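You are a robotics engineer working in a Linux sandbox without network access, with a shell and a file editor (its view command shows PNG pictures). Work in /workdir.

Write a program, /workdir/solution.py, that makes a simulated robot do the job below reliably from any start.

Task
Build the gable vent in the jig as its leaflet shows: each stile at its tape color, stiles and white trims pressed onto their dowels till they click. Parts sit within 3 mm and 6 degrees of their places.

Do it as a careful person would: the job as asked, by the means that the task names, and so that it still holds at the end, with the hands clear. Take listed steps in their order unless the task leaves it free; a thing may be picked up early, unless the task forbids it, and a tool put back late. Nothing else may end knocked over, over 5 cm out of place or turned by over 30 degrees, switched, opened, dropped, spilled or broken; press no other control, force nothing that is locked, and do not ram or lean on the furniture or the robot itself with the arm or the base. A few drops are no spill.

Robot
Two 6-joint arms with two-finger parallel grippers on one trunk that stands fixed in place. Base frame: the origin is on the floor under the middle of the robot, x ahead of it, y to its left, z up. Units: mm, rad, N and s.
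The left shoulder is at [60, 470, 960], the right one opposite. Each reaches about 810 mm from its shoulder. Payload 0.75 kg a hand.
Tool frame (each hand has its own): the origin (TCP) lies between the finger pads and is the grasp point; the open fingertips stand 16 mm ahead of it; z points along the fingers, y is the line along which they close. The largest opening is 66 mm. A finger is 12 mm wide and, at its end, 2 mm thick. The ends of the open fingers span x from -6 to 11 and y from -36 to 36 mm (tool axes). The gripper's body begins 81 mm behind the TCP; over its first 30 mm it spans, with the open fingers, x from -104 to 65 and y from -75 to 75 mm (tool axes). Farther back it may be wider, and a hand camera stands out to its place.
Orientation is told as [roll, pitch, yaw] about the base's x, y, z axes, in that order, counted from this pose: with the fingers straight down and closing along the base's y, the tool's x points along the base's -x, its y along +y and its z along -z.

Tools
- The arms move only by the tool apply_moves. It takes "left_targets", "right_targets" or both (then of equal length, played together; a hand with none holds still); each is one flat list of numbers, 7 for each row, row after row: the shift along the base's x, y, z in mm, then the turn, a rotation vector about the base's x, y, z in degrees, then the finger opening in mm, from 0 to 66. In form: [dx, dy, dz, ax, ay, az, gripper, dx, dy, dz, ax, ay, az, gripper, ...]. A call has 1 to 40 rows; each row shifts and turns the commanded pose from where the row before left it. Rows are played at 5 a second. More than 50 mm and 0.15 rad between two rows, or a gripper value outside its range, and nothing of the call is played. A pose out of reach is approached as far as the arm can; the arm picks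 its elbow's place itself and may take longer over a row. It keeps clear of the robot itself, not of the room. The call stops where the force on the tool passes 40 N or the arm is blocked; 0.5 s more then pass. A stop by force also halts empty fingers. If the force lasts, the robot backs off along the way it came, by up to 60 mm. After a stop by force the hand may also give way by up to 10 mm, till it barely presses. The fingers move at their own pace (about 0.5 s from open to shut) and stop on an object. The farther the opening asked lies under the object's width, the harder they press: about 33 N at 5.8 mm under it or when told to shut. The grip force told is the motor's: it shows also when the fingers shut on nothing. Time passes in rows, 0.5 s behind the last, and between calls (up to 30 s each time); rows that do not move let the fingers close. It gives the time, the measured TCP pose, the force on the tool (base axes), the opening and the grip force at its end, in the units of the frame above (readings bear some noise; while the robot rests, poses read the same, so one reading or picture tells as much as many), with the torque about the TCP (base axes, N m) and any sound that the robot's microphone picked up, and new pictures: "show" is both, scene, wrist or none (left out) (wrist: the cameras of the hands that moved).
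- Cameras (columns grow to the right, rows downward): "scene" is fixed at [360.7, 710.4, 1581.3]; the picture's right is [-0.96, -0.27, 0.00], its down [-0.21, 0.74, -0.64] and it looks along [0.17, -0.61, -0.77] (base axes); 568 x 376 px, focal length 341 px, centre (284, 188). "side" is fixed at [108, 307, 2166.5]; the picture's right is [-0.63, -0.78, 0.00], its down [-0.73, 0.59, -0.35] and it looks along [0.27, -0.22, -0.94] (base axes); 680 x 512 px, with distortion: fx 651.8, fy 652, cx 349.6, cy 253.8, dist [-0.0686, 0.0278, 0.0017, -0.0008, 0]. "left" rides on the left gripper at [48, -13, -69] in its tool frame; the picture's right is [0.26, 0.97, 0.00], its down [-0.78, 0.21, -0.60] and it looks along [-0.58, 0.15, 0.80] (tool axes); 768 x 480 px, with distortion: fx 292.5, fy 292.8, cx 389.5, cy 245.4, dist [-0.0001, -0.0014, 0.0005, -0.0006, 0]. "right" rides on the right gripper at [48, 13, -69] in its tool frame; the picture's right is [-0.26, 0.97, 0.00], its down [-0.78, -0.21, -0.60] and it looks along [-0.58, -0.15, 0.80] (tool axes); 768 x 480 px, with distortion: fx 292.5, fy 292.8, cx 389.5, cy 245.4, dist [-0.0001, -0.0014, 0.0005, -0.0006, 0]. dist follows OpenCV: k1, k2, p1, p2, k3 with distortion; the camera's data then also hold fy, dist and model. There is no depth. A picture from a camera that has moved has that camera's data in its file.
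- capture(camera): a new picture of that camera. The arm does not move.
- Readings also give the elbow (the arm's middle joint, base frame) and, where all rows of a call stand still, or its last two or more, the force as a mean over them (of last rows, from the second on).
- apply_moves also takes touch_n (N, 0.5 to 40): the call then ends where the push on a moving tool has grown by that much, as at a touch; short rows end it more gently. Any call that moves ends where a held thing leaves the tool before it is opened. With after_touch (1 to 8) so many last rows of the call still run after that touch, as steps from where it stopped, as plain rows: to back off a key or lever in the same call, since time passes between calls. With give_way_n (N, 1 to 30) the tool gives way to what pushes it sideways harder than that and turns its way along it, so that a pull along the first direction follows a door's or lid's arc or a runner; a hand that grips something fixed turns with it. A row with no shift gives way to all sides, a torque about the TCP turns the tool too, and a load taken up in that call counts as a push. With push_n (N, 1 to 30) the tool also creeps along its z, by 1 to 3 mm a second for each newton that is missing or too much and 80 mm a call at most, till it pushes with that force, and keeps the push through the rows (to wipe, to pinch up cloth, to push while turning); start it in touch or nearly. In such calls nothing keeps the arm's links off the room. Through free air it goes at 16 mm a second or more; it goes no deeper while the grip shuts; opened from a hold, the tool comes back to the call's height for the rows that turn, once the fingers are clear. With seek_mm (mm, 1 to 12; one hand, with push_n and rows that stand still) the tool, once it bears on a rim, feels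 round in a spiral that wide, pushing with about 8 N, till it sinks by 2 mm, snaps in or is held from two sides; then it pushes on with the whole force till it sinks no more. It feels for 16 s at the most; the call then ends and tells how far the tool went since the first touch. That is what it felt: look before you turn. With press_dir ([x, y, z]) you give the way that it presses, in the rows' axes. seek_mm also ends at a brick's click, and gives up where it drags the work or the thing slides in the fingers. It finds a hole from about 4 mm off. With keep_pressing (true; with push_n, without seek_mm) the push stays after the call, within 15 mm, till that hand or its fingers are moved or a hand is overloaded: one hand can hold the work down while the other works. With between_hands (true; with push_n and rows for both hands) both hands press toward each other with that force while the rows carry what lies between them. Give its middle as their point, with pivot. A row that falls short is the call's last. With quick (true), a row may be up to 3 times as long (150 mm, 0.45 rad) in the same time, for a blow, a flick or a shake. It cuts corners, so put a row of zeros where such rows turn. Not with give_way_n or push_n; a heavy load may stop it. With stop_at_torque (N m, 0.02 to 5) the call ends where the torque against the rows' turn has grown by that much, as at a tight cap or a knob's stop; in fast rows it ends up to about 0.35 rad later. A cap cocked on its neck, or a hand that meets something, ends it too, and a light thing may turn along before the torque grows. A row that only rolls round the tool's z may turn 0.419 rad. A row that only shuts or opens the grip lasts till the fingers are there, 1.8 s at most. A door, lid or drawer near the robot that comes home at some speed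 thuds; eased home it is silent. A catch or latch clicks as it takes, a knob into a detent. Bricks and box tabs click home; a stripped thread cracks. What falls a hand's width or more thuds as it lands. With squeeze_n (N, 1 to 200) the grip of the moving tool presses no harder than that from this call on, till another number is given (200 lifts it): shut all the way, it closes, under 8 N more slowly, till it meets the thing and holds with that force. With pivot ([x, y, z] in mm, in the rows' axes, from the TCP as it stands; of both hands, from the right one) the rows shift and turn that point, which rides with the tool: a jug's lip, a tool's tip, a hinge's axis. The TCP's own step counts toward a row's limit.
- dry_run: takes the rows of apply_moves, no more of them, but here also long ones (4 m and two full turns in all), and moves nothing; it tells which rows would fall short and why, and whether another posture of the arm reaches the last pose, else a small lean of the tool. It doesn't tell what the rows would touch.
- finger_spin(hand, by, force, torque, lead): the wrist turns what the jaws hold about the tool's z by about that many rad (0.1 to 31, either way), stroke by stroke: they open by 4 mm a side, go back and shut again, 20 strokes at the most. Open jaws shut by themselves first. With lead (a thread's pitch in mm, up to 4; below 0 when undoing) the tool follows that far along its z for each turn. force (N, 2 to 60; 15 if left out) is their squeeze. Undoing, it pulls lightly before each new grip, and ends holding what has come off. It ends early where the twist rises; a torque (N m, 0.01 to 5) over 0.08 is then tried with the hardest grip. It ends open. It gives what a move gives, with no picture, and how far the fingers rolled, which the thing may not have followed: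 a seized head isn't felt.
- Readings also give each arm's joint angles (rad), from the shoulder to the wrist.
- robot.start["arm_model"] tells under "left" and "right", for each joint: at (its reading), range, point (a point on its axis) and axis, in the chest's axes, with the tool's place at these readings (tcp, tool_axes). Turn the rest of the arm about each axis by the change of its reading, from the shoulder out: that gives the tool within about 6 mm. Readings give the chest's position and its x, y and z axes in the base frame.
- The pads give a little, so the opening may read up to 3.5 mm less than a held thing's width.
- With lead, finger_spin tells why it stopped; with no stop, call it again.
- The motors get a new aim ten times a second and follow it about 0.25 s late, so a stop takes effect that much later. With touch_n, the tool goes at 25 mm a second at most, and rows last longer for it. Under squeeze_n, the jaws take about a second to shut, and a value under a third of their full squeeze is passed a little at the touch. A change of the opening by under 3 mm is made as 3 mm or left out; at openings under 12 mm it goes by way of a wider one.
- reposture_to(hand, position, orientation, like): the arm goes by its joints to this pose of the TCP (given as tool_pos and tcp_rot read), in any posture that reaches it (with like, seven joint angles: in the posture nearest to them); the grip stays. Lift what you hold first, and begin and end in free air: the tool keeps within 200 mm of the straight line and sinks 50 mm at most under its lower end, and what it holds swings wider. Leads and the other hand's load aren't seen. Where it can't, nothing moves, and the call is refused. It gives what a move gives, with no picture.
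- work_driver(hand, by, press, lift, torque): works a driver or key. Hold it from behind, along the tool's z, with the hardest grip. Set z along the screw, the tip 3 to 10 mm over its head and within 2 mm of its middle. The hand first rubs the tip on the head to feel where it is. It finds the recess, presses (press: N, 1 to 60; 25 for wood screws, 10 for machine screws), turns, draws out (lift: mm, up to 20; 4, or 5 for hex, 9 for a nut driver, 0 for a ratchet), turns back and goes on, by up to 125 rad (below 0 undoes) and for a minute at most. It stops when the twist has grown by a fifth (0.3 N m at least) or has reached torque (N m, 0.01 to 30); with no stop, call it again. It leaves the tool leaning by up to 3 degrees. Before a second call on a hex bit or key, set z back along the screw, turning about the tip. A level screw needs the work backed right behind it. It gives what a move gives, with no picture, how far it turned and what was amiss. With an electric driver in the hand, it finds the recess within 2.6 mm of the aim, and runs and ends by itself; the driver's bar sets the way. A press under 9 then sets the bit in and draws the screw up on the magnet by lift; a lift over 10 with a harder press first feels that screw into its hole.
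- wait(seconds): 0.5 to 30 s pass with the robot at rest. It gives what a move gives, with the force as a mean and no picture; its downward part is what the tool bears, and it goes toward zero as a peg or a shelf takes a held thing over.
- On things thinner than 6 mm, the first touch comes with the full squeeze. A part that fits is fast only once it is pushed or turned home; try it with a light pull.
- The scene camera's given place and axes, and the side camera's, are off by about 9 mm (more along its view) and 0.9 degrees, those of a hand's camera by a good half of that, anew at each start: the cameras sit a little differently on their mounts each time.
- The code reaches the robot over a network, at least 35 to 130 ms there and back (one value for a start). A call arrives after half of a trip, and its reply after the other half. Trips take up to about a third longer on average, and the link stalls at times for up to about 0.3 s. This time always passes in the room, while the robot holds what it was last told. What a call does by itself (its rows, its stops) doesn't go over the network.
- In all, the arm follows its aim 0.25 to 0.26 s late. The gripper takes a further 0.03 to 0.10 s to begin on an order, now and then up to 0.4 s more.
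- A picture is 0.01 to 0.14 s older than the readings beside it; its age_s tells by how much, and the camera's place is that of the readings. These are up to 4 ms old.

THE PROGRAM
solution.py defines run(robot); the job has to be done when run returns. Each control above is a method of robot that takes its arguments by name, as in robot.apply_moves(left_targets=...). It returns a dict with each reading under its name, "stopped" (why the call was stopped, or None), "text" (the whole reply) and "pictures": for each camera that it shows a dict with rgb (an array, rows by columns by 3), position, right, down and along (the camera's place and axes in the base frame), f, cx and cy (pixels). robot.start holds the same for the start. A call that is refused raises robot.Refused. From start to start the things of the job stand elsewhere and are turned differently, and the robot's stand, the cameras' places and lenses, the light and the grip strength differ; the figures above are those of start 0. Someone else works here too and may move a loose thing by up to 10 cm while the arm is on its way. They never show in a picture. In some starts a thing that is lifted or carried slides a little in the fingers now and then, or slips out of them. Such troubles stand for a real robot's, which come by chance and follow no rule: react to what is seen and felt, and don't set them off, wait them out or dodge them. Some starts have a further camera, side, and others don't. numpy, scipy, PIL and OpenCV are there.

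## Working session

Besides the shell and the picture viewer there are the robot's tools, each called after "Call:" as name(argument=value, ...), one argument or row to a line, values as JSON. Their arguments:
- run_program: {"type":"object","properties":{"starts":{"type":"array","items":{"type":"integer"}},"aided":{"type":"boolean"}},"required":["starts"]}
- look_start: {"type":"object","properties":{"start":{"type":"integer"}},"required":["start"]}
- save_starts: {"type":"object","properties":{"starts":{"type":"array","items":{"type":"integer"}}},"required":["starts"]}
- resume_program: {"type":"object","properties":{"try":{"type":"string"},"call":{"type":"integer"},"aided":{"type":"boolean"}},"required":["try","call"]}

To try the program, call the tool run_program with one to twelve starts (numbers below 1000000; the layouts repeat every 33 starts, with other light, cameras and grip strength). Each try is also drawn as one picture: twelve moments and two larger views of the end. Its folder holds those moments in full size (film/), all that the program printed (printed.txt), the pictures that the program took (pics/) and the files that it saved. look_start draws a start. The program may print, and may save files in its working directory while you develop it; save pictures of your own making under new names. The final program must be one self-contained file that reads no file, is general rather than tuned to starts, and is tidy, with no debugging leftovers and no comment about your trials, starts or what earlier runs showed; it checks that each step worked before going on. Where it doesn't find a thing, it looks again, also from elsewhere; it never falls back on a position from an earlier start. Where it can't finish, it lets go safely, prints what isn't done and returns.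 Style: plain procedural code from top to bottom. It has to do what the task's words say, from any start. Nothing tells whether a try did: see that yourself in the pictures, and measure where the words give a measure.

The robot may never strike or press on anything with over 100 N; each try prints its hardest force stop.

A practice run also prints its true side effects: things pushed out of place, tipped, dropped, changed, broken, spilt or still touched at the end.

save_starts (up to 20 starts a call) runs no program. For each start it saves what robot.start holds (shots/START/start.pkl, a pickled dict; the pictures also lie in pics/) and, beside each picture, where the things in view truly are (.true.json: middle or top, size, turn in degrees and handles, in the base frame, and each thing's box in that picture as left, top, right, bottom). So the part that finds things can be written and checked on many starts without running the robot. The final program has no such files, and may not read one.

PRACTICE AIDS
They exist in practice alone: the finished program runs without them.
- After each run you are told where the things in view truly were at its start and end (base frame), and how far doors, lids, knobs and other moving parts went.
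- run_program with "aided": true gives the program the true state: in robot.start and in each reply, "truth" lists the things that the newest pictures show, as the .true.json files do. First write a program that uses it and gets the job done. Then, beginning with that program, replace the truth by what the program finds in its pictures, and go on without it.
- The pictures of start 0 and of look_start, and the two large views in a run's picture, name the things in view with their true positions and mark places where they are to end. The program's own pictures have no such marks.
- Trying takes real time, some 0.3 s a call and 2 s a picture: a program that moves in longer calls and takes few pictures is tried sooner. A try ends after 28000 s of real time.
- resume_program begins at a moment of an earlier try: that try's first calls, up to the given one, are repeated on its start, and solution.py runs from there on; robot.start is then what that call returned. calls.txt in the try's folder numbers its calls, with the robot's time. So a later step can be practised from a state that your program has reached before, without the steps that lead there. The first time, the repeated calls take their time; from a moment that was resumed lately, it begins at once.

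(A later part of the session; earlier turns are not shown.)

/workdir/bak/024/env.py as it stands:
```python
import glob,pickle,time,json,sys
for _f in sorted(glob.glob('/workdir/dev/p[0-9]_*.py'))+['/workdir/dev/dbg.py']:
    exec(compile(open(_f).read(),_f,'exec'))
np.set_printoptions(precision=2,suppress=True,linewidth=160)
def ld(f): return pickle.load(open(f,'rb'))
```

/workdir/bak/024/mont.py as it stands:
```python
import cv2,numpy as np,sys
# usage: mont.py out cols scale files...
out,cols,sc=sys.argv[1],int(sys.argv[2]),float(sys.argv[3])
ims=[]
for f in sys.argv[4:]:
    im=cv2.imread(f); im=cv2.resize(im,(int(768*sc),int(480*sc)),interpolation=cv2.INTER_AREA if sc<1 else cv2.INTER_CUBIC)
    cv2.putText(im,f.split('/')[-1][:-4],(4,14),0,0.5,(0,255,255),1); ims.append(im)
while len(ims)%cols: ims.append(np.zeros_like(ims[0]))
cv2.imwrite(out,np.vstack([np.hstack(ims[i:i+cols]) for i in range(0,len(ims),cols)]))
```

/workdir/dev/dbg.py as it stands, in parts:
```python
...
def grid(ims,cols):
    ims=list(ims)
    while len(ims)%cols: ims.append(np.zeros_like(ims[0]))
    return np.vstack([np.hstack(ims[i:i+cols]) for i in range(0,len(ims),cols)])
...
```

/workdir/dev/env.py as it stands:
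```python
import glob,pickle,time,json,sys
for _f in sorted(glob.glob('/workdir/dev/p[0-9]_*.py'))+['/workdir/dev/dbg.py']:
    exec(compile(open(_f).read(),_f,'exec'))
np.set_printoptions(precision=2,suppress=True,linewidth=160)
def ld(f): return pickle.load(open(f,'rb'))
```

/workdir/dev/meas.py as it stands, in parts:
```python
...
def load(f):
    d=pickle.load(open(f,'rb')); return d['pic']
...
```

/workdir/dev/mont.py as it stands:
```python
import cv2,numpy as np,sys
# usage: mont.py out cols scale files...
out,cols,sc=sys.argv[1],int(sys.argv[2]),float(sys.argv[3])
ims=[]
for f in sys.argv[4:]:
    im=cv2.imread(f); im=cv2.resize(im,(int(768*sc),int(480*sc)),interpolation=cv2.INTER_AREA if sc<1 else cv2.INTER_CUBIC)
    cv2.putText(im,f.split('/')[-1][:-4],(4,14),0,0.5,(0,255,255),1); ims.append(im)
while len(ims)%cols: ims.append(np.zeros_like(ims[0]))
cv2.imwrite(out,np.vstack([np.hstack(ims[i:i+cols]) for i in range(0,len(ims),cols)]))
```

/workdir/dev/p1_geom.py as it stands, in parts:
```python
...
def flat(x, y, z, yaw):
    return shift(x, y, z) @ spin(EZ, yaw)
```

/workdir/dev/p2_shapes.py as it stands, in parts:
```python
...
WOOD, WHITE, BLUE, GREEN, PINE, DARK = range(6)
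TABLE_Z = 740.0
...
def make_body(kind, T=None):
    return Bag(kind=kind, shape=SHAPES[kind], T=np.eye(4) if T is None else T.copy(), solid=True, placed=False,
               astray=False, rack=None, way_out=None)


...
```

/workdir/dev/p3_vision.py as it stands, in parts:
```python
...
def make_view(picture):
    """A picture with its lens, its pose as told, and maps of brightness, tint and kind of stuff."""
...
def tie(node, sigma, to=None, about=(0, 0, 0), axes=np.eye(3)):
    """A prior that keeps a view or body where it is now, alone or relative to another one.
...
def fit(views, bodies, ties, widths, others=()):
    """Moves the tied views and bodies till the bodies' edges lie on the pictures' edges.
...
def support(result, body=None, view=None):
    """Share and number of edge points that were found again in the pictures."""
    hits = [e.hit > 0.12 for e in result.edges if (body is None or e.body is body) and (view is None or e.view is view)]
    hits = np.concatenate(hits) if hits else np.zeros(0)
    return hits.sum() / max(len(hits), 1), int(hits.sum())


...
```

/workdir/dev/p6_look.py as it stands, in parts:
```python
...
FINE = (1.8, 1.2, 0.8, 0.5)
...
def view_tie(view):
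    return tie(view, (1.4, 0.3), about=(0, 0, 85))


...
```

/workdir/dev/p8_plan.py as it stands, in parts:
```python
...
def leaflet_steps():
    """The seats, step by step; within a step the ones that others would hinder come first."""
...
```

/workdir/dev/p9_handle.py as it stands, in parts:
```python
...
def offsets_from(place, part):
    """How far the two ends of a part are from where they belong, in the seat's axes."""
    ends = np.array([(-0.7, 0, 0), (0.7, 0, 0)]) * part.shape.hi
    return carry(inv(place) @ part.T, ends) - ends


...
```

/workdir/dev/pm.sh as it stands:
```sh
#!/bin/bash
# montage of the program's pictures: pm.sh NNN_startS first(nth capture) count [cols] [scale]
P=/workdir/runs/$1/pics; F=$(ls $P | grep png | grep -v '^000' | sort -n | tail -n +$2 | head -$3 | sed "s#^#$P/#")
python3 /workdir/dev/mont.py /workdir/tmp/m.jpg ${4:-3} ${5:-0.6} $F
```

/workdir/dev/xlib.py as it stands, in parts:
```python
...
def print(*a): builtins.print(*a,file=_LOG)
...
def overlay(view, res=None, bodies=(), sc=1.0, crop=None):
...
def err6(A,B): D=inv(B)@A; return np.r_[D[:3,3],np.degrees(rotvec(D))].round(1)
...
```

View /workdir/tmp/m.jpg

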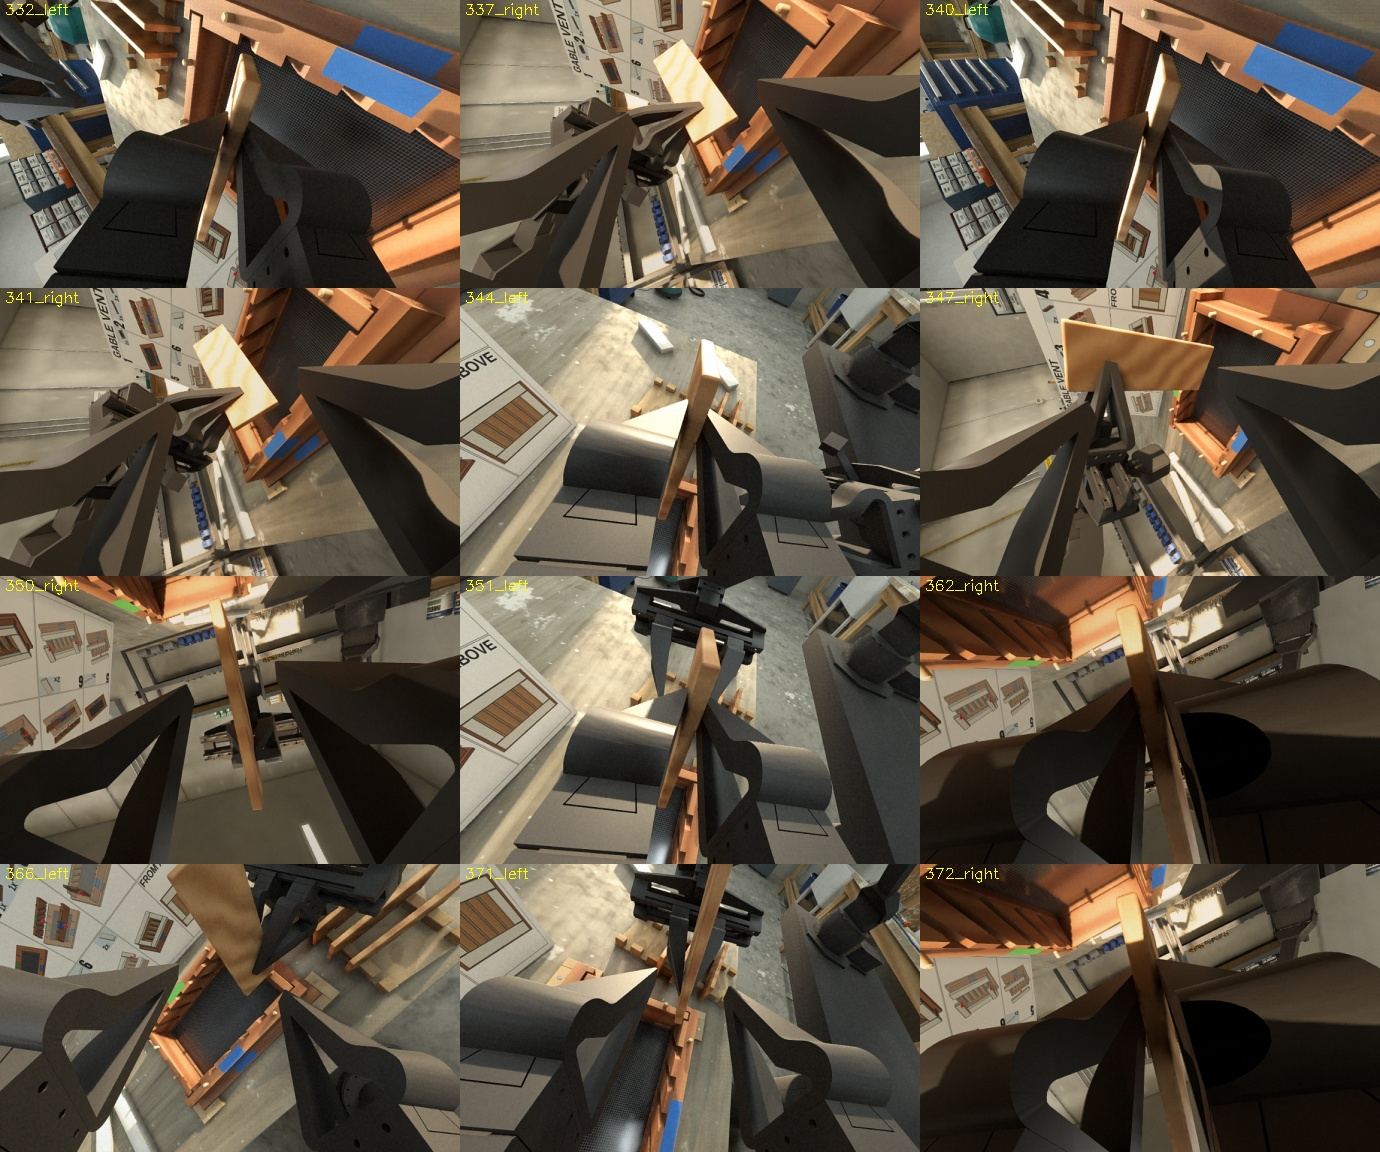

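```bash
cd /workdir && cat dev/dbg.py | head -60; cat > tmp/t70.py <<'E'
exec(open('/workdir/dev/env.py').read())
def pic(f):
    d=json.load(open(f[:-4]+'.json')); d['rgb']=cv2.imread(f)[:,:,::-1].copy(); return d
rows=[]
for f in sys.argv[1:]:
    p=pic(f); v=make_view(p)
    rows.append(np.hstack([p['rgb'][:,:,::-1],np.dstack([v.stuff[WOOD]]*3)]))
cv2.imwrite('/workdir/tmp/m.jpg',cv2.resize(np.vstack(rows),None,fx=0.8,fy=0.8,interpolation=cv2.INTER_AREA))
E
P=runs/033_start225/pics; python3 tmp/t70.py $P/332_left.png $P/337_right.png $P/341_right.png; python3 -c "
import cv2
im=cv2.imread('$P/337_right.png')[:,:,::-1]
for x,y in ((360,100),(380,130),(420,180),(440,170),(400,140),(500,20),(690,100),(600,380)): print((x,y),im[y,x])
im=cv2.imread('$P/332_left.png')[:,:,::-1]
for x,y in ((393,140),(400,120),(415,130),(350,340),(250,150),(240,180),(190,160)): print((x,y),im[y,x])
"
```

```text
def overlay(view, res=None, bodies=(), sc=1.0, crop=None):
    im=view.rgb[:,:,::-1].copy()
    im=np.where(view.free[...,None]>0.99,im,im//2+np.array([40,0,0],np.uint8))
    im=cv2.resize(im,None,fx=sc,fy=sc,interpolation=cv2.INTER_CUBIC)
    es=[e for e in res.edges if e.view is view] if res is not None else [visible_edges(view,b,bodies) for b in bodies]
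    for e in es:
        if not len(e.at): continue
        px=project(view,view.T,carry(e.body.T,e.at))[0]
        hit=getattr(e,'hit',np.ones(len(px)))
        for p,hh in zip(px,hit):
            q=(p+0.5)*sc-0.5
            cv2.circle(im,(int(q[0]*16),int(q[1]*16)),int(16*0.8),(255,255,0) if hh>0.12 else (255,0,255),-1,cv2.LINE_AA,4)
    if crop: im=im[int(crop[1]*sc):int(crop[3]*sc),int(crop[0]*sc):int(crop[2]*sc)]
    return im
def grid(ims,cols):
    ims=list(ims)
    while len(ims)%cols: ims.append(np.zeros_like(ims[0]))
    return np.vstack([np.hstack(ims[i:i+cols]) for i in range(0,len(ims),cols)])
R0=np.diag([-1.,1,-1])
def tool_of(S,h): return pose(Rotation.from_euler('xyz',S[h+'_tcp_rot']).as_matrix()@R0,S[h+'_tool_pos'])
def edge_report(results,body_shape,minn=60,thr=0.0):
    G={}
    for r in results:
        for e in r.edges:
            if e.body.shape is not body_shape: continue
            search_edges(e,1.5); miss,w=matched(e,1.0)
            X=e.at; base=project(e.view,e.view.T,carry(e.body.T,X))[0]
            sl=np.column_stack([((project(e.view,e.view.T,carry(e.body.T,X+0.1*a))[0]-base)*e.normal).sum(1) for a in np.eye(3)])*10
            for i in range(len(X)):
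                if w[i]<0.15: continue
                a=e.along[i]*np.sign(e.along[i][np.argmax(np.abs(e.along[i]))]); p=X[i]-a*(a@X[i])
                k=(int(e.stuff[i]),tuple(np.round(a,1)+0.),tuple(np.round(p/2)*2+0.)) if e.stuff[i]!=PINE else (4,(0,0,0),tuple(np.round(X[i][:2]/20)*20+0.))
                G.setdefault(k,[]).append((sl[i],miss[i],w[i],p if e.stuff[i]!=PINE else X[i]))
    for k in sorted(G):
        g=G[k]
        if len(g)<minn: continue
        A=np.array([x[0]*x[2]**.5 for x in g]); b=np.array([x[1]*x[2]**.5 for x in g])
        d=np.linalg.solve(A.T@A+np.eye(3)*0.02*np.trace(A.T@A),A.T@b)
        if np.linalg.norm(d)>thr: print(k[0],np.array(k[1]),np.mean([x[3] for x in g],0).round(1),len(g),'move',d.round(2),'rms px',np.std(b-A@d).round(2))
def plot(series,w=760,h=170,title='',lim=None):
    im=np.full((h,w,3),255,np.uint8); cols=[(0,0,220),(0,150,0),(220,0,0),(0,0,0),(200,0,200),(0,160,200)]
    lo,hi=lim or (min(np.nanmin(s) for s in series),max(np.nanmax(s) for s in series))
    Y=lambda v:(h-8-(np.asarray(v)-lo)/(hi-lo+1e-9)*(h-24))
    cv2.line(im,(0,int(Y(0))),(w,int(Y(0))),(200,200,200))
    for s,c in zip(series,cols):
        pts=np.column_stack([np.linspace(40,w-5,len(s)),Y(s)]).astype(np.int32); cv2.polylines(im,[pts],False,c,1,cv2.LINE_AA)
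    cv2.putText(im,f'{hi:.1f} {title}',(0,12),0,0.4,(0,0,0)); cv2.putText(im,f'{lo:.1f}',(0,h-4),0,0.4,(0,0,0))
    return im
def load_view(f):
    d=ld(f) if isinstance(f,str) else dict(f,rgb=cv2.imdecode(f['rgb'],1),free=np.unpackbits(f['free']).reshape(f['lens']['h'],-1)); L=d['lens']; T=d['T']
    v=make_view(dict(rgb=d['rgb'],position=T[:3,3],right=T[:3,0],down=T[:3,1],along=T[:3,2],f=L['fx'],fy=L['fy'],cx=L['cx'],cy=L['cy'],dist=L['dist']))
    v.free=d['free'].astype(np.float32); v.side=d['side']; v.q=d['q']; v.opening=d['opening']; return v
def err6(A,B): D=inv(B)@A; return np.r_[D[:3,3],np.degrees(rotvec(D))].round(2)
def load_world(f):
    import __main__
    w=pickle.load(open(f,'rb')); w.grasps={}; w.note=lambda *a:None; w.robot=Bag(n=0); return w
def gtxt(G,g):
    T=G.T[g]; tip=carry(T,(0,0,8)); return f"w{G.width[g]:.0f}x{tip[0]:.0f}a{np.degrees(np.arctan2(T[0,2],-T[2,2])):.0f}"
def err6(A,B): D=inv(B)@A; return np.r_[D[:3,3],np.degrees(rotvec(D))].round(1)
def all_seats(w): return [s for st in w.steps for s in st]
(360, 100) [254 240 202]
(380, 130) [248 238 200]
(420, 180) [244 232 188]
(440, 170) [246 236 201]
(400, 140) [249 239 209]
(500, 20) [35 30 26]
(690, 100) [100  67  44]
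(600, 380) [132 117  92]
(393, 140) [202 151  95]
(400, 120) [255 255 243]
(415, 130) [103  69  40]
(350, 340) [152 117  78]
(250, 150) [240 222 185]
(240, 180) [251 235 197]
(190, 160) [255 247 213]
```

View /workdir/tmp/m.jpg

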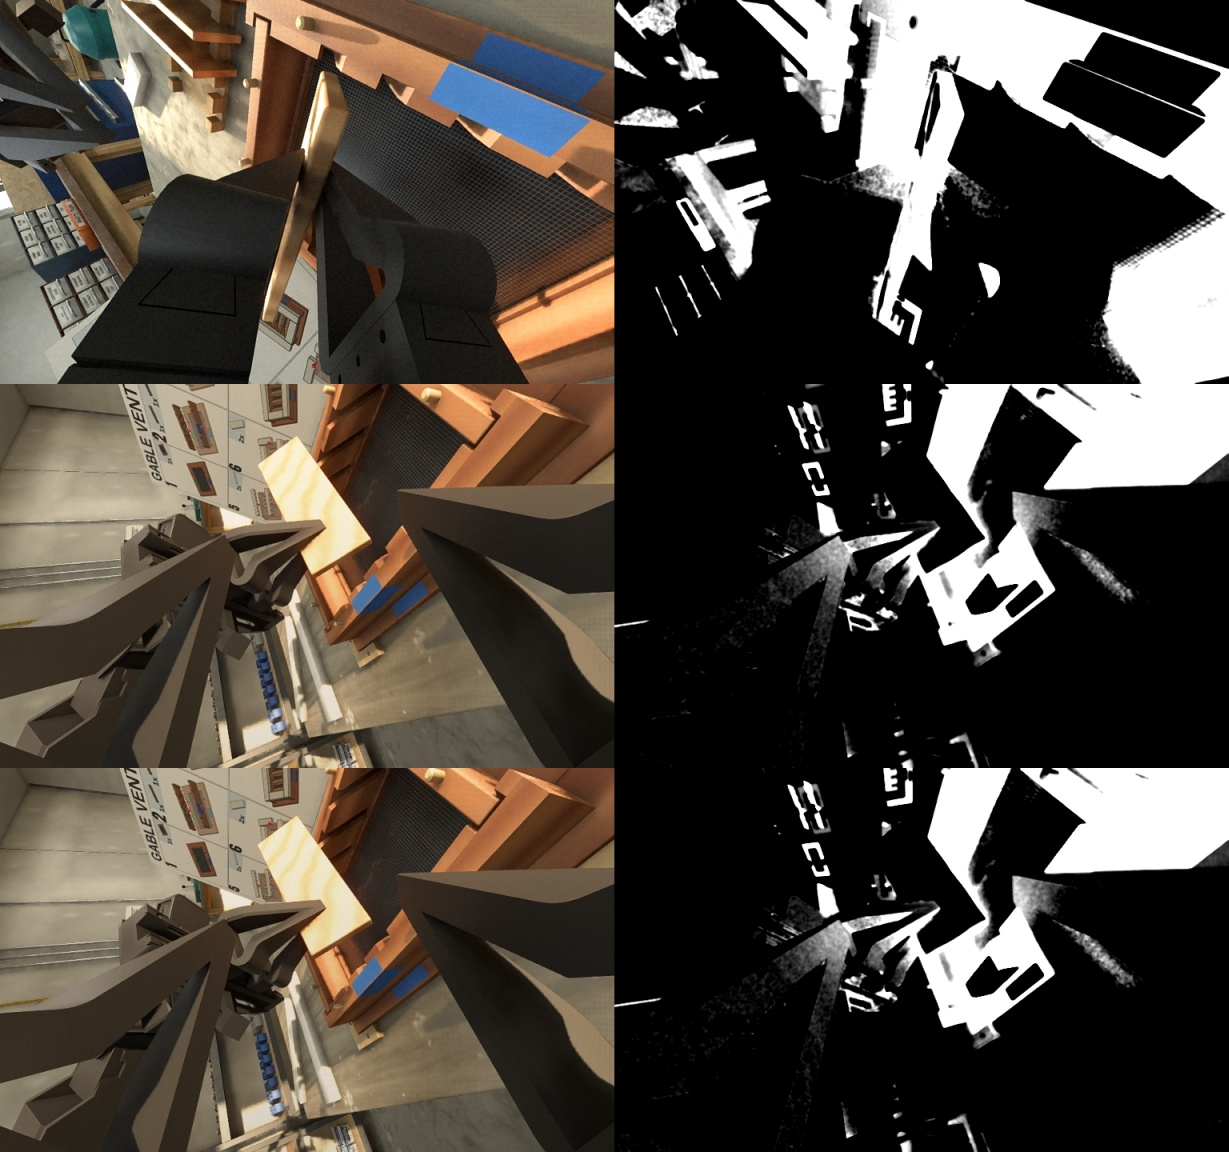

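```bash
cd /workdir && awk '$4=="capture"{n++} $2>280 && $2<520 {printf "%d:%s:%s%s ",$1,$2,substr($4,1,1),($4=="capture"?n:"")}' runs/033_start221/calls.txt; sed -n 1,200p dev/p7_find.py
```

```text
141:280.3:a 142:281.1:a 143:281.9:a 144:283.3:a 145:283.4:c60 146:283.6:c61 147:285.4:a 148:286.9:a 149:288.7:a 150:296.4:a 151:298.2:a 152:299.5:a 153:300.3:a 154:301.1:a 155:303.0:a 156:306.0:a 157:308.2:a 158:310.5:a 159:311.7:r 160:314.6:a 161:314.7:c62 162:320.0:a 163:320.1:c63 164:325.6:a 165:325.7:c64 166:329.0:a 167:329.1:c65 168:330.6:a 169:332.6:a 170:333.5:a 171:334.3:a 172:335.2:a 173:336.6:a 174:339.1:a 175:340.2:a 176:344.8:a 177:345.8:a 178:346.6:a 179:346.7:c66 180:347.4:c67 181:349.3:a 182:349.4:c68 183:349.6:c69 184:350.9:a 185:351.7:a 186:352.5:a 187:354.0:a 188:354.1:c70 189:354.2:c71 190:355.9:a 191:357.3:a 192:359.1:a 193:360.9:a 194:362.1:a 195:363.9:a 196:366.9:a 197:369.2:a 198:371.0:a 199:372.4:r 200:376.6:a 201:376.7:c72 202:382.1:a 203:382.2:c73 204:384.3:r 205:387.3:a 206:388.4:r 207:389.4:a 208:392.3:a 209:392.4:c74 210:396.4:a 211:396.5:c75 212:397.6:a 213:398.4:a 214:400.4:a 215:401.9:a 216:403.5:a 217:404.3:a 218:405.1:a 219:406.0:a 220:406.1:c76 221:411.7:a 222:411.8:c77 223:414.0:a 224:414.8:a 225:415.6:a 226:416.5:a 227:416.6:c78 228:416.7:c79 229:418.5:a 230:419.3:a 231:420.1:a 232:421.0:a 233:421.8:a 234:423.0:a 235:423.1:c80 236:423.2:c81 237:442.1:a 238:442.2:c82 239:442.4:c83 240:445.3:a 241:446.1:r 242:447.2:a 243:448.0:a 244:448.8:a 245:449.6:a 246:450.4:a 247:451.3:r 248:452.2:a 249:453.2:a 250:454.1:a 251:454.9:a 252:455.7:a 253:458.5:a 254:459.4:r 255:460.5:a 256:461.3:a 257:462.1:a 258:462.2:c84 259:462.9:c85 260:464.7:r 261:465.9:a 262:466.7:a 263:467.5:a 264:468.4:a 265:469.2:a 266:469.4:c86 267:469.5:c87 268:471.4:a 269:472.2:a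 270:473.1:a 271:474.0:a 272:474.8:a 273:476.4:a 274:476.5:c88 275:476.7:c89 276:478.9:a 277:480.3:a 278:482.1:a 279:485.1:a 280:486.2:a 281:487.6:a 282:488.6:a 283:489.4:a 284:491.3:a 285:494.3:a 286:496.5:a 287:498.3:a 288:499.6:r 289:501.6:a 290:504.6:a 291:504.7:c90 292:506.1:r 293:509.7:a 294:509.8:c91 295:512.1:a 296:513.3:a 297:514.2:a 298:515.0:a 299:515.9:a 300:516.7:a 301:518.6:a 

# ---------------------------------------------------------------- finding things

TABLE_AREA = (230.0, 900.0, -760.0, 760.0)
RACK_LOAD = ("slat",) * 5 + ("end board",) * 2


def edge_field(image, floor):
    """The edges of an image as doubled-angle vectors that level off at length 1."""
    gx, gy = (cv2.Sobel(image, cv2.CV_32F, *d, scale=0.125).reshape(image.shape[:2] + (-1,)) for d in ((1, 0), (0, 1)))
    a, b = (gx * gx - gy * gy).sum(2), 2 * (gx * gy).sum(2)
    return np.dstack([a, b]) / (np.hypot(a, b) + floor ** 2)[..., None]


def overhead(views, z, area, material, cell):
    """Edges and material on a level plane as seen from straight above, averaged over the views."""
    x, y = np.meshgrid(np.arange(area[0], area[1], cell), np.arange(area[2], area[3], cell))
    points = np.dstack([x, y, np.full_like(x, z)])
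    total, weights = np.zeros(x.shape + (3,), np.float32), np.zeros(x.shape, np.float32)
    for view in views:
        pixels, depth = project(view, view.T, points)
        seen = cv2.erode(((sample(view.free, pixels) > 0.99) & (depth > 40)).astype(np.uint8), np.ones((3, 3)))
        steep = (view.T[2, 3] - z) / np.linalg.norm(points - view.T[:3, 3], axis=2)
        weight = seen * ramp(steep, 0.3, 0.9) ** 2 * np.minimum(view.fx * cell / np.maximum(depth, 1), 1.5)
        if material == WOOD:
            stuff = sum(sample(view.stuff[k], pixels) for k in (WOOD, BLUE, GREEN)).clip(0, 1)
            near = cv2.dilate(stuff, np.ones((3, 3)))
        else:
            near = sample(view.stuff[WHITE], pixels)
            light = sample(view.light, pixels)
            usual = cv2.GaussianBlur(light * near * seen, (0, 0), 45 / cell) / (cv2.GaussianBlur(near * seen, (0, 0), 45 / cell) + 1e-3)
            stuff = near * ramp(light - usual, 0.02, 0.25)
            near = cv2.dilate(stuff, np.ones((5, 5)))
        field = edge_field(sample(view.feature, pixels), 0.04) * near[..., None]
        total += np.dstack([field, stuff]) * weight[..., None]
        weights += weight
    return total / (weights + 0.05)[..., None]


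def overhead_pattern(outlines, yaw, cell, blur):
    """What `overhead` should show for flat outlines turned by yaw, scaled to give about 1 for a full match."""
    turned = [o @ spin(EZ, yaw)[:2, :2].T / cell for o in outlines]
    half = np.ceil(np.abs(np.vstack(turned)).max(0)).astype(int) + 8
    mask = np.zeros((2 * half[1] + 1, 2 * half[0] + 1), np.uint8)
    for o in turned:
        cv2.fillConvexPoly(mask, cv2.convexHull(((o + half) * 16).astype(np.int32)), 255, cv2.LINE_8, 4)
    mask = cv2.GaussianBlur(mask.astype(np.float32) / 255, (0, 0), 0.8)
    field = cv2.GaussianBlur(edge_field(mask, 0.2), (0, 0), blur)
    band = cv2.GaussianBlur(mask, (0, 0), blur) - cv2.GaussianBlur(mask, (0, 0), blur + 3)
    return np.dstack([field / np.linalg.norm(field, axis=2).sum(), band / np.abs(band).sum()]), half


def likely_moves(bodies, views, area, count, yaws=range(0, 180, 3), cell=2.5, blur=0.8):
    """Moves on the table that would bring these bodies, as one, to where the views show something like them."""
    centre = np.mean([middle_of(b)[:2] for b in bodies], 0)
    outlines = [carry(b.T, block)[:, :2] - centre for b in bodies for block in b.shape.blocks]
    z = np.mean([corners_of(b)[:, 2].max() for b in bodies])
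    rim = np.linalg.norm(np.vstack(outlines), axis=1).max() + 10 * cell
    area = np.array(area) + rim * np.array([-1, 1, -1, 1])
    image = overhead(views, z, area, bodies[0].shape.material, cell)
    found = []
    for yaw in yaws:
        pattern, half = overhead_pattern(outlines, yaw, cell, blur)
        score = cv2.matchTemplate(image, pattern, cv2.TM_CCORR)
        for row, column in np.argwhere((score == cv2.dilate(score, np.ones((9, 9)))) & (score > 0.15)):
            found.append((float(score[row, column]), area[0] + cell * (column + half[0]), area[2] + cell * (row + half[1]), yaw))
    best = []
    for score, x, y, yaw in sorted(found, reverse=True):
        if len(best) < count and all(np.hypot(x - b[1], y - b[2]) > 22 or abs((yaw - b[3] + 90) % 180 - 90) > 20 for b in best):
            best.append((score, x, y, yaw))
    return [(score, flat(x, y, 0, yaw) @ shift(-centre[0], -centre[1], 0)) for score, x, y, yaw in best]


def half_turn(bodies):
    centre = np.mean([middle_of(b) for b in bodies], 0)
    return shift(centre) @ spin(EZ, 180) @ shift(-centre)


def best_views(views, point, count=4):
    """The views that show a point from nearest."""
    rated = []
    for view in views:
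        pixels, depth = project(view, view.T, point + 40 * np.vstack([np.eye(3)[:2], -np.eye(3)[:2], np.zeros(3)]))
        rated.append((sample(view.free, pixels[:, None])[:, 0] * (depth > 40)).mean() / np.linalg.norm(point - view.T[:3, 3]))
    return [views[i] for i in np.argsort(rated)[::-1][:count] if rated[i] > 0]


def stuff_share(result, body, stuff):
    """Share of a body's edge points of one stuff that were found again."""
    hits = [e.hit[e.stuff == stuff] > 0.12 for e in result.edges if e.body is body]
    return np.concatenate(hits + [np.zeros(1)]).mean()


def face_share(views, body, others):
    """Share of a body's visible faces that the views show in its material."""
    shape, good = body.shape, []
    spots = shape.lo + (shape.hi - shape.lo) * (0.15 + 0.7 * np.array(
        [(x, y, z) for x in np.linspace(0, 1, 15) for y in (0, 0.5, 1) for z in (0, 0.5, 1)]))
    for view in views:
        points = carry(body.T, spots)
        for other in others:
            points = points[~hidden_by(other.shape.planes, carry(inv(other.T), view.T[:3, 3]), carry(inv(other.T), points))]
        if len(points):
            pixels, depth = project(view, view.T, points[:, None])
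            stuff = sample(view.stuff[[WOOD, BLUE, GREEN] if shape.material == WOOD else [WHITE]].max(0), pixels)
            good += list(stuff[(sample(view.free, pixels) > 0.99) & (depth > 15)] > 0.5)
    return np.mean(good) if good else 0.0


def hole_darkness(views, trim, z):
    """How much darker than their surroundings the places of a trim's holes look on its face at height z."""
    x = 80.0 if trim.kind == "long trim" else 35.0
    ring = np.array([(np.cos(a), np.sin(a), 0) for a in np.arange(12) * np.pi / 6])
    spots = np.array([(side * x + dx, dy, z) for side in (-1, 1) for dx in (-3, 0, 3) for dy in (-2, 0, 2)])
    points, dips = carry(trim.T, spots[:, None] + np.vstack([1.2 * ring, 9 * ring])), []
    for view in views:
        facing = unit(carry(inv(trim.T), view.T[:3, 3]) - spots)[:, 2] * (1 if z else -1)
        pixels, depth = project(view, view.T, points)
        light = sample(view.light, pixels)
        seen = (facing > 0.3) & (sample(view.free, pixels).min(1) > 0.99) & (depth.min(1) > 20)
        dip = np.where(seen, np.percentile(light[:, 12:], 15, axis=1) - light[:, :12].mean(1), -np.inf)
        dips += [d for d in dip.reshape(2, -1).max(1) if np.isfinite(d)]
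    return np.median(dips) if dips else 0.1


def dowel_evidence(views, part, others):
    """The edge points of a part's dowels that the views show, less a share of all that they should show."""
    return sum((found[stuff == PINE] - 0.35).sum() for found, stuff in (edges_found(view, part, others) for view in views))


def turn_over(part):
    return shift(0, 0, part.shape.hi[2]) @ spin(EX, 180)


def is_upside_down(world, views, part):
    """Whether a trim's holes show on the face that was taken for its top, or a board's dowels on its underside."""
    if "trim" in part.kind: print("      holes", hole_darkness(views, part, part.shape.hi[2]), hole_darkness(views, part, 0))  #dev
    if part.kind == "end board":
        others = solids(world, [part])
        return dowel_evidence(views, make_body(part.kind, part.T @ turn_over(part)), others) > dowel_evidence(views, part, others) + 8
    return "trim" in part.kind and hole_darkness(views, part, part.shape.hi[2]) > hole_darkness(views, part, 0)


def on_table(kind, turn):
    """The pose of a part that is turned so and lies on the table with its middle over the origin."""
    T = turn @ shift(-(SHAPES[kind].lo + SHAPES[kind].hi) / 2)
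    return shift(0, 0, TABLE_Z - corners_of(make_body(kind, T))[:, 2].min()) @ T


def resting_poses(kind):
    """The ways in which a part can lie on the table, the usual one first."""
    rolls = {"slat": (90,), "end board": (90, 0)}.get(kind, (0, 90, -90) if "stile" in kind else (0, 90))
    return [on_table(kind, spin(EX, roll)) for roll in rolls]


def rate_pose(world, part, views, doubt):
    """Fits a part from where it is supposed to be. Gives how well the views bear that out, or 0."""
    others, near = solids(world), best_views(views, middle_of(part))
    if not near or any(overlap(part, b) > 7 for b in others if b.kind not in ("frame", "leaflet", "rack")):
        return 0.0
    result = fit(near, [part], [tie(part, doubt)], (10, 6, 3, 1.5), others)
    share, found = support(result)
    tape = stuff_share(result, part, BLUE if part.kind == "blue stile" else GREEN) if "stile" in part.kind else 1.0
    hidden = "stile" in part.kind and not any(np.isin(e.stuff, (BLUE, GREEN)).any() for e in result.edges)
    faces = face_share(near, part, others)
    world.note("search", near[0], result, part.kind, middle_of(part), heading(part.T), share, found, tape, faces)  #dev
    return share + 0.3 * tape if share > 0.55 and found > 60 and (tape > 0.4 or hidden) and faces > 0.8 else 0.0


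def search_part(world, kind, views, area, rests, count=3):
    """The best matches for a part of this kind that lies flat on the table, as (merit, pose)."""
    matches = []
    for rest in rests:
        part = make_body(kind, rest)
        for _, move in likely_moves([part], views, area, count + sum(p.shape.material == part.shape.material for p in world.parts) // 3):
            for T in [move @ rest] + [move @ half_turn([make_body(kind, rest)]) @ rest] * (kind in ("blue stile", "green stile", "end board")):
                part.T = T
                matches.append((rate_pose(world, part, views, (6, 2)), part.T))
    return sorted((m for m in matches if m[0] > 0), key=lambda m: -m[0])


def straight_edges(view):
    """The rays to the two ends of the view's longest fresh straight edges."""
    grey = [np.clip(gain * view.feature[..., k] + 60 * k, 0, 255).astype(np.uint8) for k, gain in ((0, 85), (1, 110))]
    ends = np.vstack([np.zeros((1, 1, 4))] + [lines for lines in (cv2.createLineSegmentDetector().detect(g)[0] for g in grey) if lines is not None])
    ends = ends.reshape(-1, 2, 2)
    span = ends[:, 1] - ends[:, 0]
    strength = np.linalg.norm(sample(view.fresh, ends[:, :1] + np.linspace(0, 1, 12)[:, None] * span[:, None]), axis=2).mean(1)
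    ends = ends[np.argsort(-strength * np.linalg.norm(span, axis=1))[:30]]
    return unit(np.dstack([(ends - (view.cx, view.cy)) / (view.fx, view.fy), np.ones((len(ends), 2))])) @ view.T[:3, :3].T


def edges_in_space(views, length, count):
    """Straight edges on which the views agree, as middles and directions."""
    rays, lines = [straight_edges(view) for view in views], []
    for i, j in ((i, j) for i in range(len(views)) for j in range(len(views)) if i != j):
        eye, normals = views[i].T[:3, 3], unit(np.cross(rays[j][:, 0], rays[j][:, 1]))
        reach = (normals @ (views[j].T[:3, 3] - eye)) / (rays[i] @ normals.T + 1e-9)
        lines.append((eye + reach[..., None] * rays[i][:, :, None]).transpose(0, 2, 1, 3).reshape(-1, 2, 3))
```

```bash
cd /workdir && dev/pm.sh 033_start221 66 12
```

```text
(no output)
```

View /workdir/tmp/m.jpg

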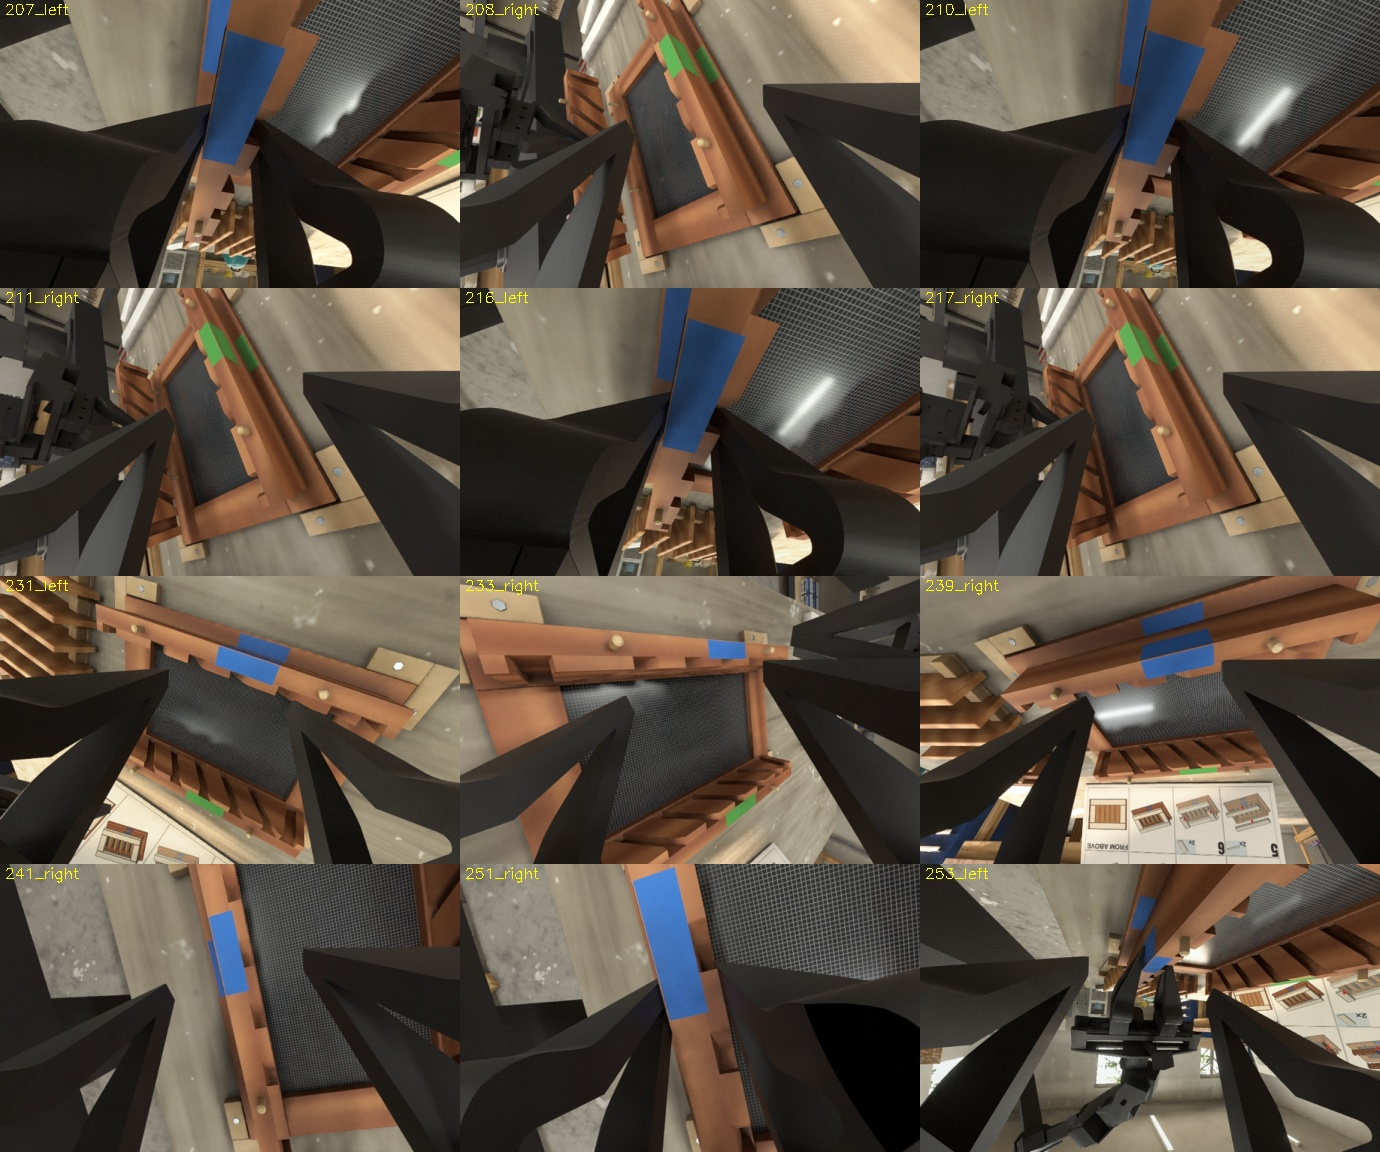

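```bash
cd /workdir && sed -n 200,430p dev/p7_find.py
```

```text
        lines.append((eye + reach[..., None] * rays[i][:, :, None]).transpose(0, 2, 1, 3).reshape(-1, 2, 3))
    lines = np.concatenate(lines)
    size = np.linalg.norm(lines[:, 1] - lines[:, 0], axis=1)
    lines = lines[(lines[..., 2].min(1) > TABLE_Z - 4) & (lines[..., 2].max(1) < TABLE_Z + 170) & (size > 30) & (size < length + 15)][:30000]
    span = lines[:, 1:] - lines[:, :1]
    points = lines[:, :1] + np.linspace(0.05, 0.95, 10)[:, None] * span
    agreement = np.sort([edge_match(view, points, unit(span)).mean(1) for view in views], 0)[-3:].clip(0).prod(0)
    best = []
    for k in np.argsort(-agreement * np.linalg.norm(span[:, 0], axis=1))[:600]:
        if len(best) < count and all(np.linalg.norm(np.cross(lines[k] - middle, way), axis=1).max() > 4 for middle, way in best):
            best.append((lines[k].mean(0), unit(span[k, 0])))
    return best


def search_tumbled(world, kind, views):
    """The best matches for a part of this kind that may lie any way and on anything, as (merit, pose)."""
    shape = SHAPES[kind]
    size, centre = shape.hi - shape.lo, (shape.lo + shape.hi) / 2
    for view in views:
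        view.fresh = fresh_edges(view, solids(world), shape.material)
    lying = np.array([shift(x, 0, 0) @ spin(EX, roll) @ shift(0, side * size[1] / 2, 0) for roll in range(0, 360, 12)
                      for side in (-1, 1) for x in np.linspace(-0.36, 0.36, 17) * size[0]])
    guesses = []
    for middle, way in edges_in_space(views, size[0], 24):
        across = unit(np.cross(EZ, way))
        poses = pose(np.column_stack([way, across, np.cross(way, across)]), middle) @ lying
        score = outline_match(views, shape, poses)
        guesses.append((score.max(), poses[np.argmax(score)]))
    matches, tried = [], []
    for score, T in sorted(guesses, key=lambda g: -g[0]):
        spots = np.sort(corners_of(make_body(kind, T)), 0)
        if len(tried) < 4 and all(np.abs(spots - other).max() > 6 for other in tried):
            tried.append(spots)
            print("      guess", round(score, 2), T[:3, 3], T[:3, 0], T[:3, 2])  #dev
            for axis in [None] + [EX] * (kind == "end board") + [EX, EY, EZ] * ("stile" in kind):
                part = make_body(kind, T if axis is None else T @ shift(centre) @ spin(axis, 180) @ shift(-centre))
                matches.append((rate_pose(world, part, views, (5, 5)), part.T))
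    return sorted((m for m in matches if m[0] > 0), key=lambda m: -m[0])


def fit_rack(world, rack, load, views, widths=(10, 6, 3, 1.5)):
    """Fits the rack by the parts that stand in it. Gives the smallest and the mean share of their edges found."""
    ties = [tie(rack, (8, 8, 1.5, 0.5, 0.5, 4))] + [tie(p, (2.5, 0.6, 0.5, 1, 0.3, 0.5), to=rack) for p in load]
    ties += [view_tie(v) for v in views[1:]]
    others = [rack] + solids(world, load + [rack])
    told = [v.T for v in views]
    result = fit(views, load, ties, widths, others)
    shares = [support(result, p)[0] for p in load]
    world.note("rack", views[0], result, rack.T[:3, 3], heading(rack.T), np.array(shares), result.total)  #dev
    for view, T in zip(views, told):
        view.T = T
    return np.array(shares)


def search_rack(world, rack, load, views, area):
    """Moves the rack and its load to where the views show them. Gives whether they were found."""
    group = load + [rack]
    start, best = [b.T for b in group], (0.0, [b.T for b in group])
    turn = half_turn(load)
    for _, move in likely_moves(load, views, area, 3):
        for way in (move, move @ turn):
            for body, T in zip(group, start):
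                body.T = way @ T
            near = best_views(views, middle_of(rack))
            shares = fit_rack(world, rack, load, near) if near else np.zeros(1)
            if shares.min() > 0.4 and shares.min() + shares.mean() > best[0]:
                best = shares.min() + shares.mean(), [b.T for b in group]
    for body, T in zip(group, best[1]):
        body.T = T
    return best[0] > 0


def search_leaflet(world, views):
    """The leaflet's pose: where its white border stands out most, behind the frame."""
    leaflet = make_body("leaflet")
    x, y, yaw = (a.ravel() for a in np.meshgrid(np.arange(120, 330, 10), np.arange(-300, 301, 10), np.arange(-120, -59, 4)))
    poses = np.tile(np.eye(4), (len(x), 1, 1))
    poses[:, :3, :3], poses[:, :3, 3] = turns(2, np.radians(yaw)), world.frame.T[:3, 3] + np.column_stack([x, y, 0 * x])
    rim = np.array([(u, v) for u in (-1, 1) for v in np.linspace(-0.9, 0.9, 7)] + [(u, v) for v in (-1, 1) for u in np.linspace(-0.9, 0.9, 7)])
    score = np.zeros(len(poses))
    for view in views:
        light = np.dstack([cv2.GaussianBlur(view.light, (0, 0), 2.5), view.stuff[WHITE] / np.float32(255), view.free])
        for rows in np.array_split(np.arange(len(poses)), 8):
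            sides = []
            for grow in (-12, 12):
                up = 151 + rim[:, 1] * (151 + grow)
                spots = np.column_stack([rim[:, 0] * (210 + grow), 0.5 * up, 0.866 * up, 0 * up])
                pixels, depth = project(view, view.T, placed_balls(poses[rows], spots)[..., :3])
                sides.append(sample(light, pixels) * (depth > 40)[..., None])
            inner, outer = sides
            score[rows] += ((np.clip(inner[..., 0] - outer[..., 0], -0.25, 0.25) + 0.2 * (inner[..., 1] - 1))
                            * (np.minimum(inner[..., 2], outer[..., 2]) > 0.99)).sum(1)
    leaflet.T = poses[np.argmax(score)]
    near = best_views(views, middle_of(leaflet))
    result = fit(near, [leaflet], [tie(leaflet, (10, 10, 1, 1, 0.5, 4))], (14, 8, 5, 3, 2), solids(world))
    if near: world.note("leaflet", near[0], result, leaflet.T[:3, 3], heading(leaflet.T), score.max(), *support(result))  #dev
    return leaflet if support(result)[0] > 0.3 else None


# ---------------------------------------------------------------- getting to know the place

def look_from(world, arm, target, eye):
    """Takes a picture of the target from as near the wished place of the camera as the arm gets."""
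    target = np.array(target, float)
    far = np.linalg.norm(eye - target)
    q = view_points(world, arm, target, (0.8 * far, 1.2 * far), (0, 60), 2500)
    miss = np.linalg.norm((tool_at(arm, q) @ arm.mount)[:, :3, 3] - eye, axis=1) + 12 * np.abs(q - arm.q).max(1)
    for goal in q[np.argsort(miss)[:5]]:
        corners = route(world, arm, goal)
        if corners is not None:
            for corner in corners:
                swing(world, arm, corner)
            break
    return take_view(world, arm)


def spot_frame(world, view, area, yaws):
    """Looks for the frame in one view. Gives the pose that the frame seems to have in it, or None."""
    frame, best = make_body("frame", flat(0, 0, TABLE_Z, 0)), (0.0, None)
    told = view.T
    for _, move in likely_moves([frame], [view], area, 3, yaws, 4.0, 1.6):
        for yaw in (0, 180):
            frame.T, view.T = move @ flat(0, 0, TABLE_Z, yaw), told
            result = fit([view], [frame], [tie(view, (15, 4), about=carry(inv(told), frame.T[:3, 3]))], (20, 14, 8, 5, 3, 1.5, 1))
            share, count = support(result)
            tape = max(stuff_share(result, frame, BLUE), stuff_share(result, frame, GREEN))
            world.note("spot", view, result, frame.T[:3, 3], heading(frame.T), _, share, count, tape)  #dev
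            if share > 0.55 and count > 150 and tape > 0.4 and result.total > best[0]:
                best = result.total, told @ inv(view.T) @ frame.T
    view.T = told
    return best[1]


def find_frame(world, arm):
    """Looks over the table till the frame shows."""
    side = 1 if arm.side == "left" else -1
    for x, y, back in ((500, 30, 130), (500, 30 + 120 * side, 60), (560, 30 - 100 * side, 200), (420, 30, 100), (540, 280 * side, 120)):
        view = look_from(world, arm, (x, y, TABLE_Z), np.array([x - back, y + 130 * side, TABLE_Z + 370]))
        seen = spot_frame(world, view, (x - 220, x + 220, y - 300, y + 300), range(0, 180, 4))
        if seen is not None:
            world.frame.T = flat(seen[0, 3], seen[1, 3], TABLE_Z, heading(seen))
            return True
    return False


def learn_arm(world, arm, arms):
    """Measures an arm's errors from views of the frame in widely different postures."""
    centre = world.frame.T[:3, 3]
    options, chosen, views = view_points(world, arm, centre, (220, 340), (5, 48), 3000), [], []
    while len(views) < 6 and len(chosen) < 14:
        spread = np.linalg.norm((options[:, None] - np.array(chosen or [arm.q])) * (2, 2, 2, 1, 2, 1), axis=2).min(1)
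        chosen.append(options[np.argmax(spread) if chosen else np.argmin(spread)])
        corners = route(world, arm, chosen[-1])
        if corners is None:
            continue
        for corner in corners:
            swing(world, arm, corner)
        view = take_view(world, arm)
        if len(views) < 2 or not sight_frame(world, view, (5, 2.5)):
            yaw = int(heading(world.frame.T))
            seen = spot_frame(world, view, np.repeat(world.frame.T[:2, 3], 2) + (-80, 80, -80, 80), range(yaw - 16, yaw + 17, 4))
            if seen is None:
                continue
            view.T = world.frame.T @ inv(seen) @ view.T
            if not sight_frame(world, view, (5, 2.5)):
                continue
        views.append(view)
        calibrate(world, arms, move_frame=True)
    if len(views) < 4:
        raise Setback("the %s camera does not make out the frame" % arm.side)
    measure_fingers(arm, views[:4])
    calibrate(world, arms, move_frame=True)
    return views


def refresh(views):
    for view in views:
        view.T = tool_at(view.arm, view.q) @ view.arm.mount


def survey(world, arm, shuffle=0.0):
    """Pictures of an arm's side of the table."""
    side = 1 if arm.side == "left" else -1
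    x, y = world.frame.T[:2, 3]
    near, far = y + side * 270, max(side * y + 400, 480) * side
    views = []
    for target, offset in (((x - 10, near), (-60, -110)), ((x + 70, near), (-30, 60)), ((x - 20, far), (-70, 110)),
                           ((x + 120, far), (-40, -40)), ((x + 40, (near + far) / 2), (-170, 0))):
        target = np.r_[target + shuffle * world.dice.normal(0, 60, 2), TABLE_Z + 20]
        views.append(look_from(world, arm, target, target + (offset[0], side * offset[1], 310)))
    return views


def find_loose(world, kind, views, area, count=1, every_way=False):
    """Adds up to so many parts of a kind that the views show lying about. Gives them."""
    found = []
    for _, T in search_part(world, kind, views, area, resting_poses(kind)[:None if every_way else 1], count + 2):
        part = make_body(kind, T)
        if len(found) < count and all(overlap(part, other) < 7 for other in found):
            found.append(part)
    world.parts += found
    return found


def find_rack(world, views):
    rack = make_body("rack", flat(0, 0, TABLE_Z, 0))
    load = [make_body(kind, flat(0, 34 * k - 102, TABLE_Z + 6, 0)) for k, kind in enumerate(RACK_LOAD)]
    if search_rack(world, rack, load, views, TABLE_AREA):
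        for part in load:
            part.rack = rack
        world.fixtures.append(rack)
        world.parts += load


def find_all(world, views):
    """Adds whatever is still missing from the picture of the table. Gives whether all is found now."""
    def missing(kind, count=1):
        return count - sum(b.kind == kind for b in world.fixtures + world.parts)

    if missing("rack"):
        find_rack(world, views)
    if missing("leaflet"):
        world.fixtures += filter(None, [search_leaflet(world, views)])
    loose = (("blue stile", 1), ("green stile", 1), ("long trim", 2), ("short trim", 2))
    for kind, count in loose:
        for every_way in (False, True):
            if missing(kind, count):
                find_loose(world, kind, views, TABLE_AREA, missing(kind, count), every_way)
    return not any(missing(*each) for each in loose + (("rack", 1), ("leaflet", 1)))
```

```bash
cd /workdir && cat > tmp/t71.py <<'E'
exec(open('/workdir/dev/env.py').read())
def pic(f):
    d=json.load(open(f[:-4]+'.json')); d['rgb']=cv2.imread(f)[:,:,::-1].copy(); return d
P='/workdir/runs/033_start221/pics/'
frame=make_body('frame',flat(429,29,TABLE_Z+float(sys.argv[1]),-90))
S=[s for st in leaflet_steps() for s in st]
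for s in S[:2]: print(s.kind,s.T[:3,3],s.depth)
g=make_body('green stile',frame.T@S[0].T); b=make_body('blue stile',frame.T@S[1].T)
vs=[make_view(pic(P+n+'.png')) for n in sys.argv[2:]]
ims=[]
for v in vs:
    r=fit([v],[frame,g,b],[tie(v,(10,5),about=(0,0,85))],(20,16,12,8,5,3,1.5,1,.6,.6))
    print(support(r),err6(v.T,v.told))
r=fit(vs,[b,frame,g],[tie(b,(2,2,4,3,3,1.5))]+[view_tie(v) for v in vs],FINE)
print(support(r,b),offsets_from(frame.T@S[1].T,b))
cv2.imwrite('/workdir/tmp/m.jpg',grid([overlay(v,r) for v in vs],2))
E
grep -n "FRAME_Z\|frame.T = \|make_body(\"frame\"" dev/p*.py | head; python3 tmp/t71.py 0 231_left 233_right
```

```text
dev/p4_arm.py:133:            world.frame.T = shift(10 * x[-3], 10 * x[-2], 0) @ start @ spin(EZ, x[-1])
dev/p7_find.py:318:    frame, best = make_body("frame", flat(0, 0, TABLE_Z, 0)), (0.0, None)
dev/p7_find.py:340:            world.frame.T = flat(seen[0, 3], seen[1, 3], TABLE_Z, heading(seen))
dev/p9_handle.py:649:               frame=make_body("frame"), fixtures=[], parts=[], grasps={}, trying=[], snaps=0, pops=0,
green stile [ 0. 79. 12.] 14.0
blue stile [  0. -79.  12.] 14.0
(np.float64(0.6939625260235948), 1000) [-1.2  4.1  1.8  1.1  1.  -1.6]
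(np.float64(0.7438186813186813), 1083) [-3.3  6.5  6.4  0.   2.6  1.4]
(np.float64(0.6616616616616616), 661) [[ 0.23  3.24 -0.07]
 [ 0.23  3.43  0.1 ]]
```

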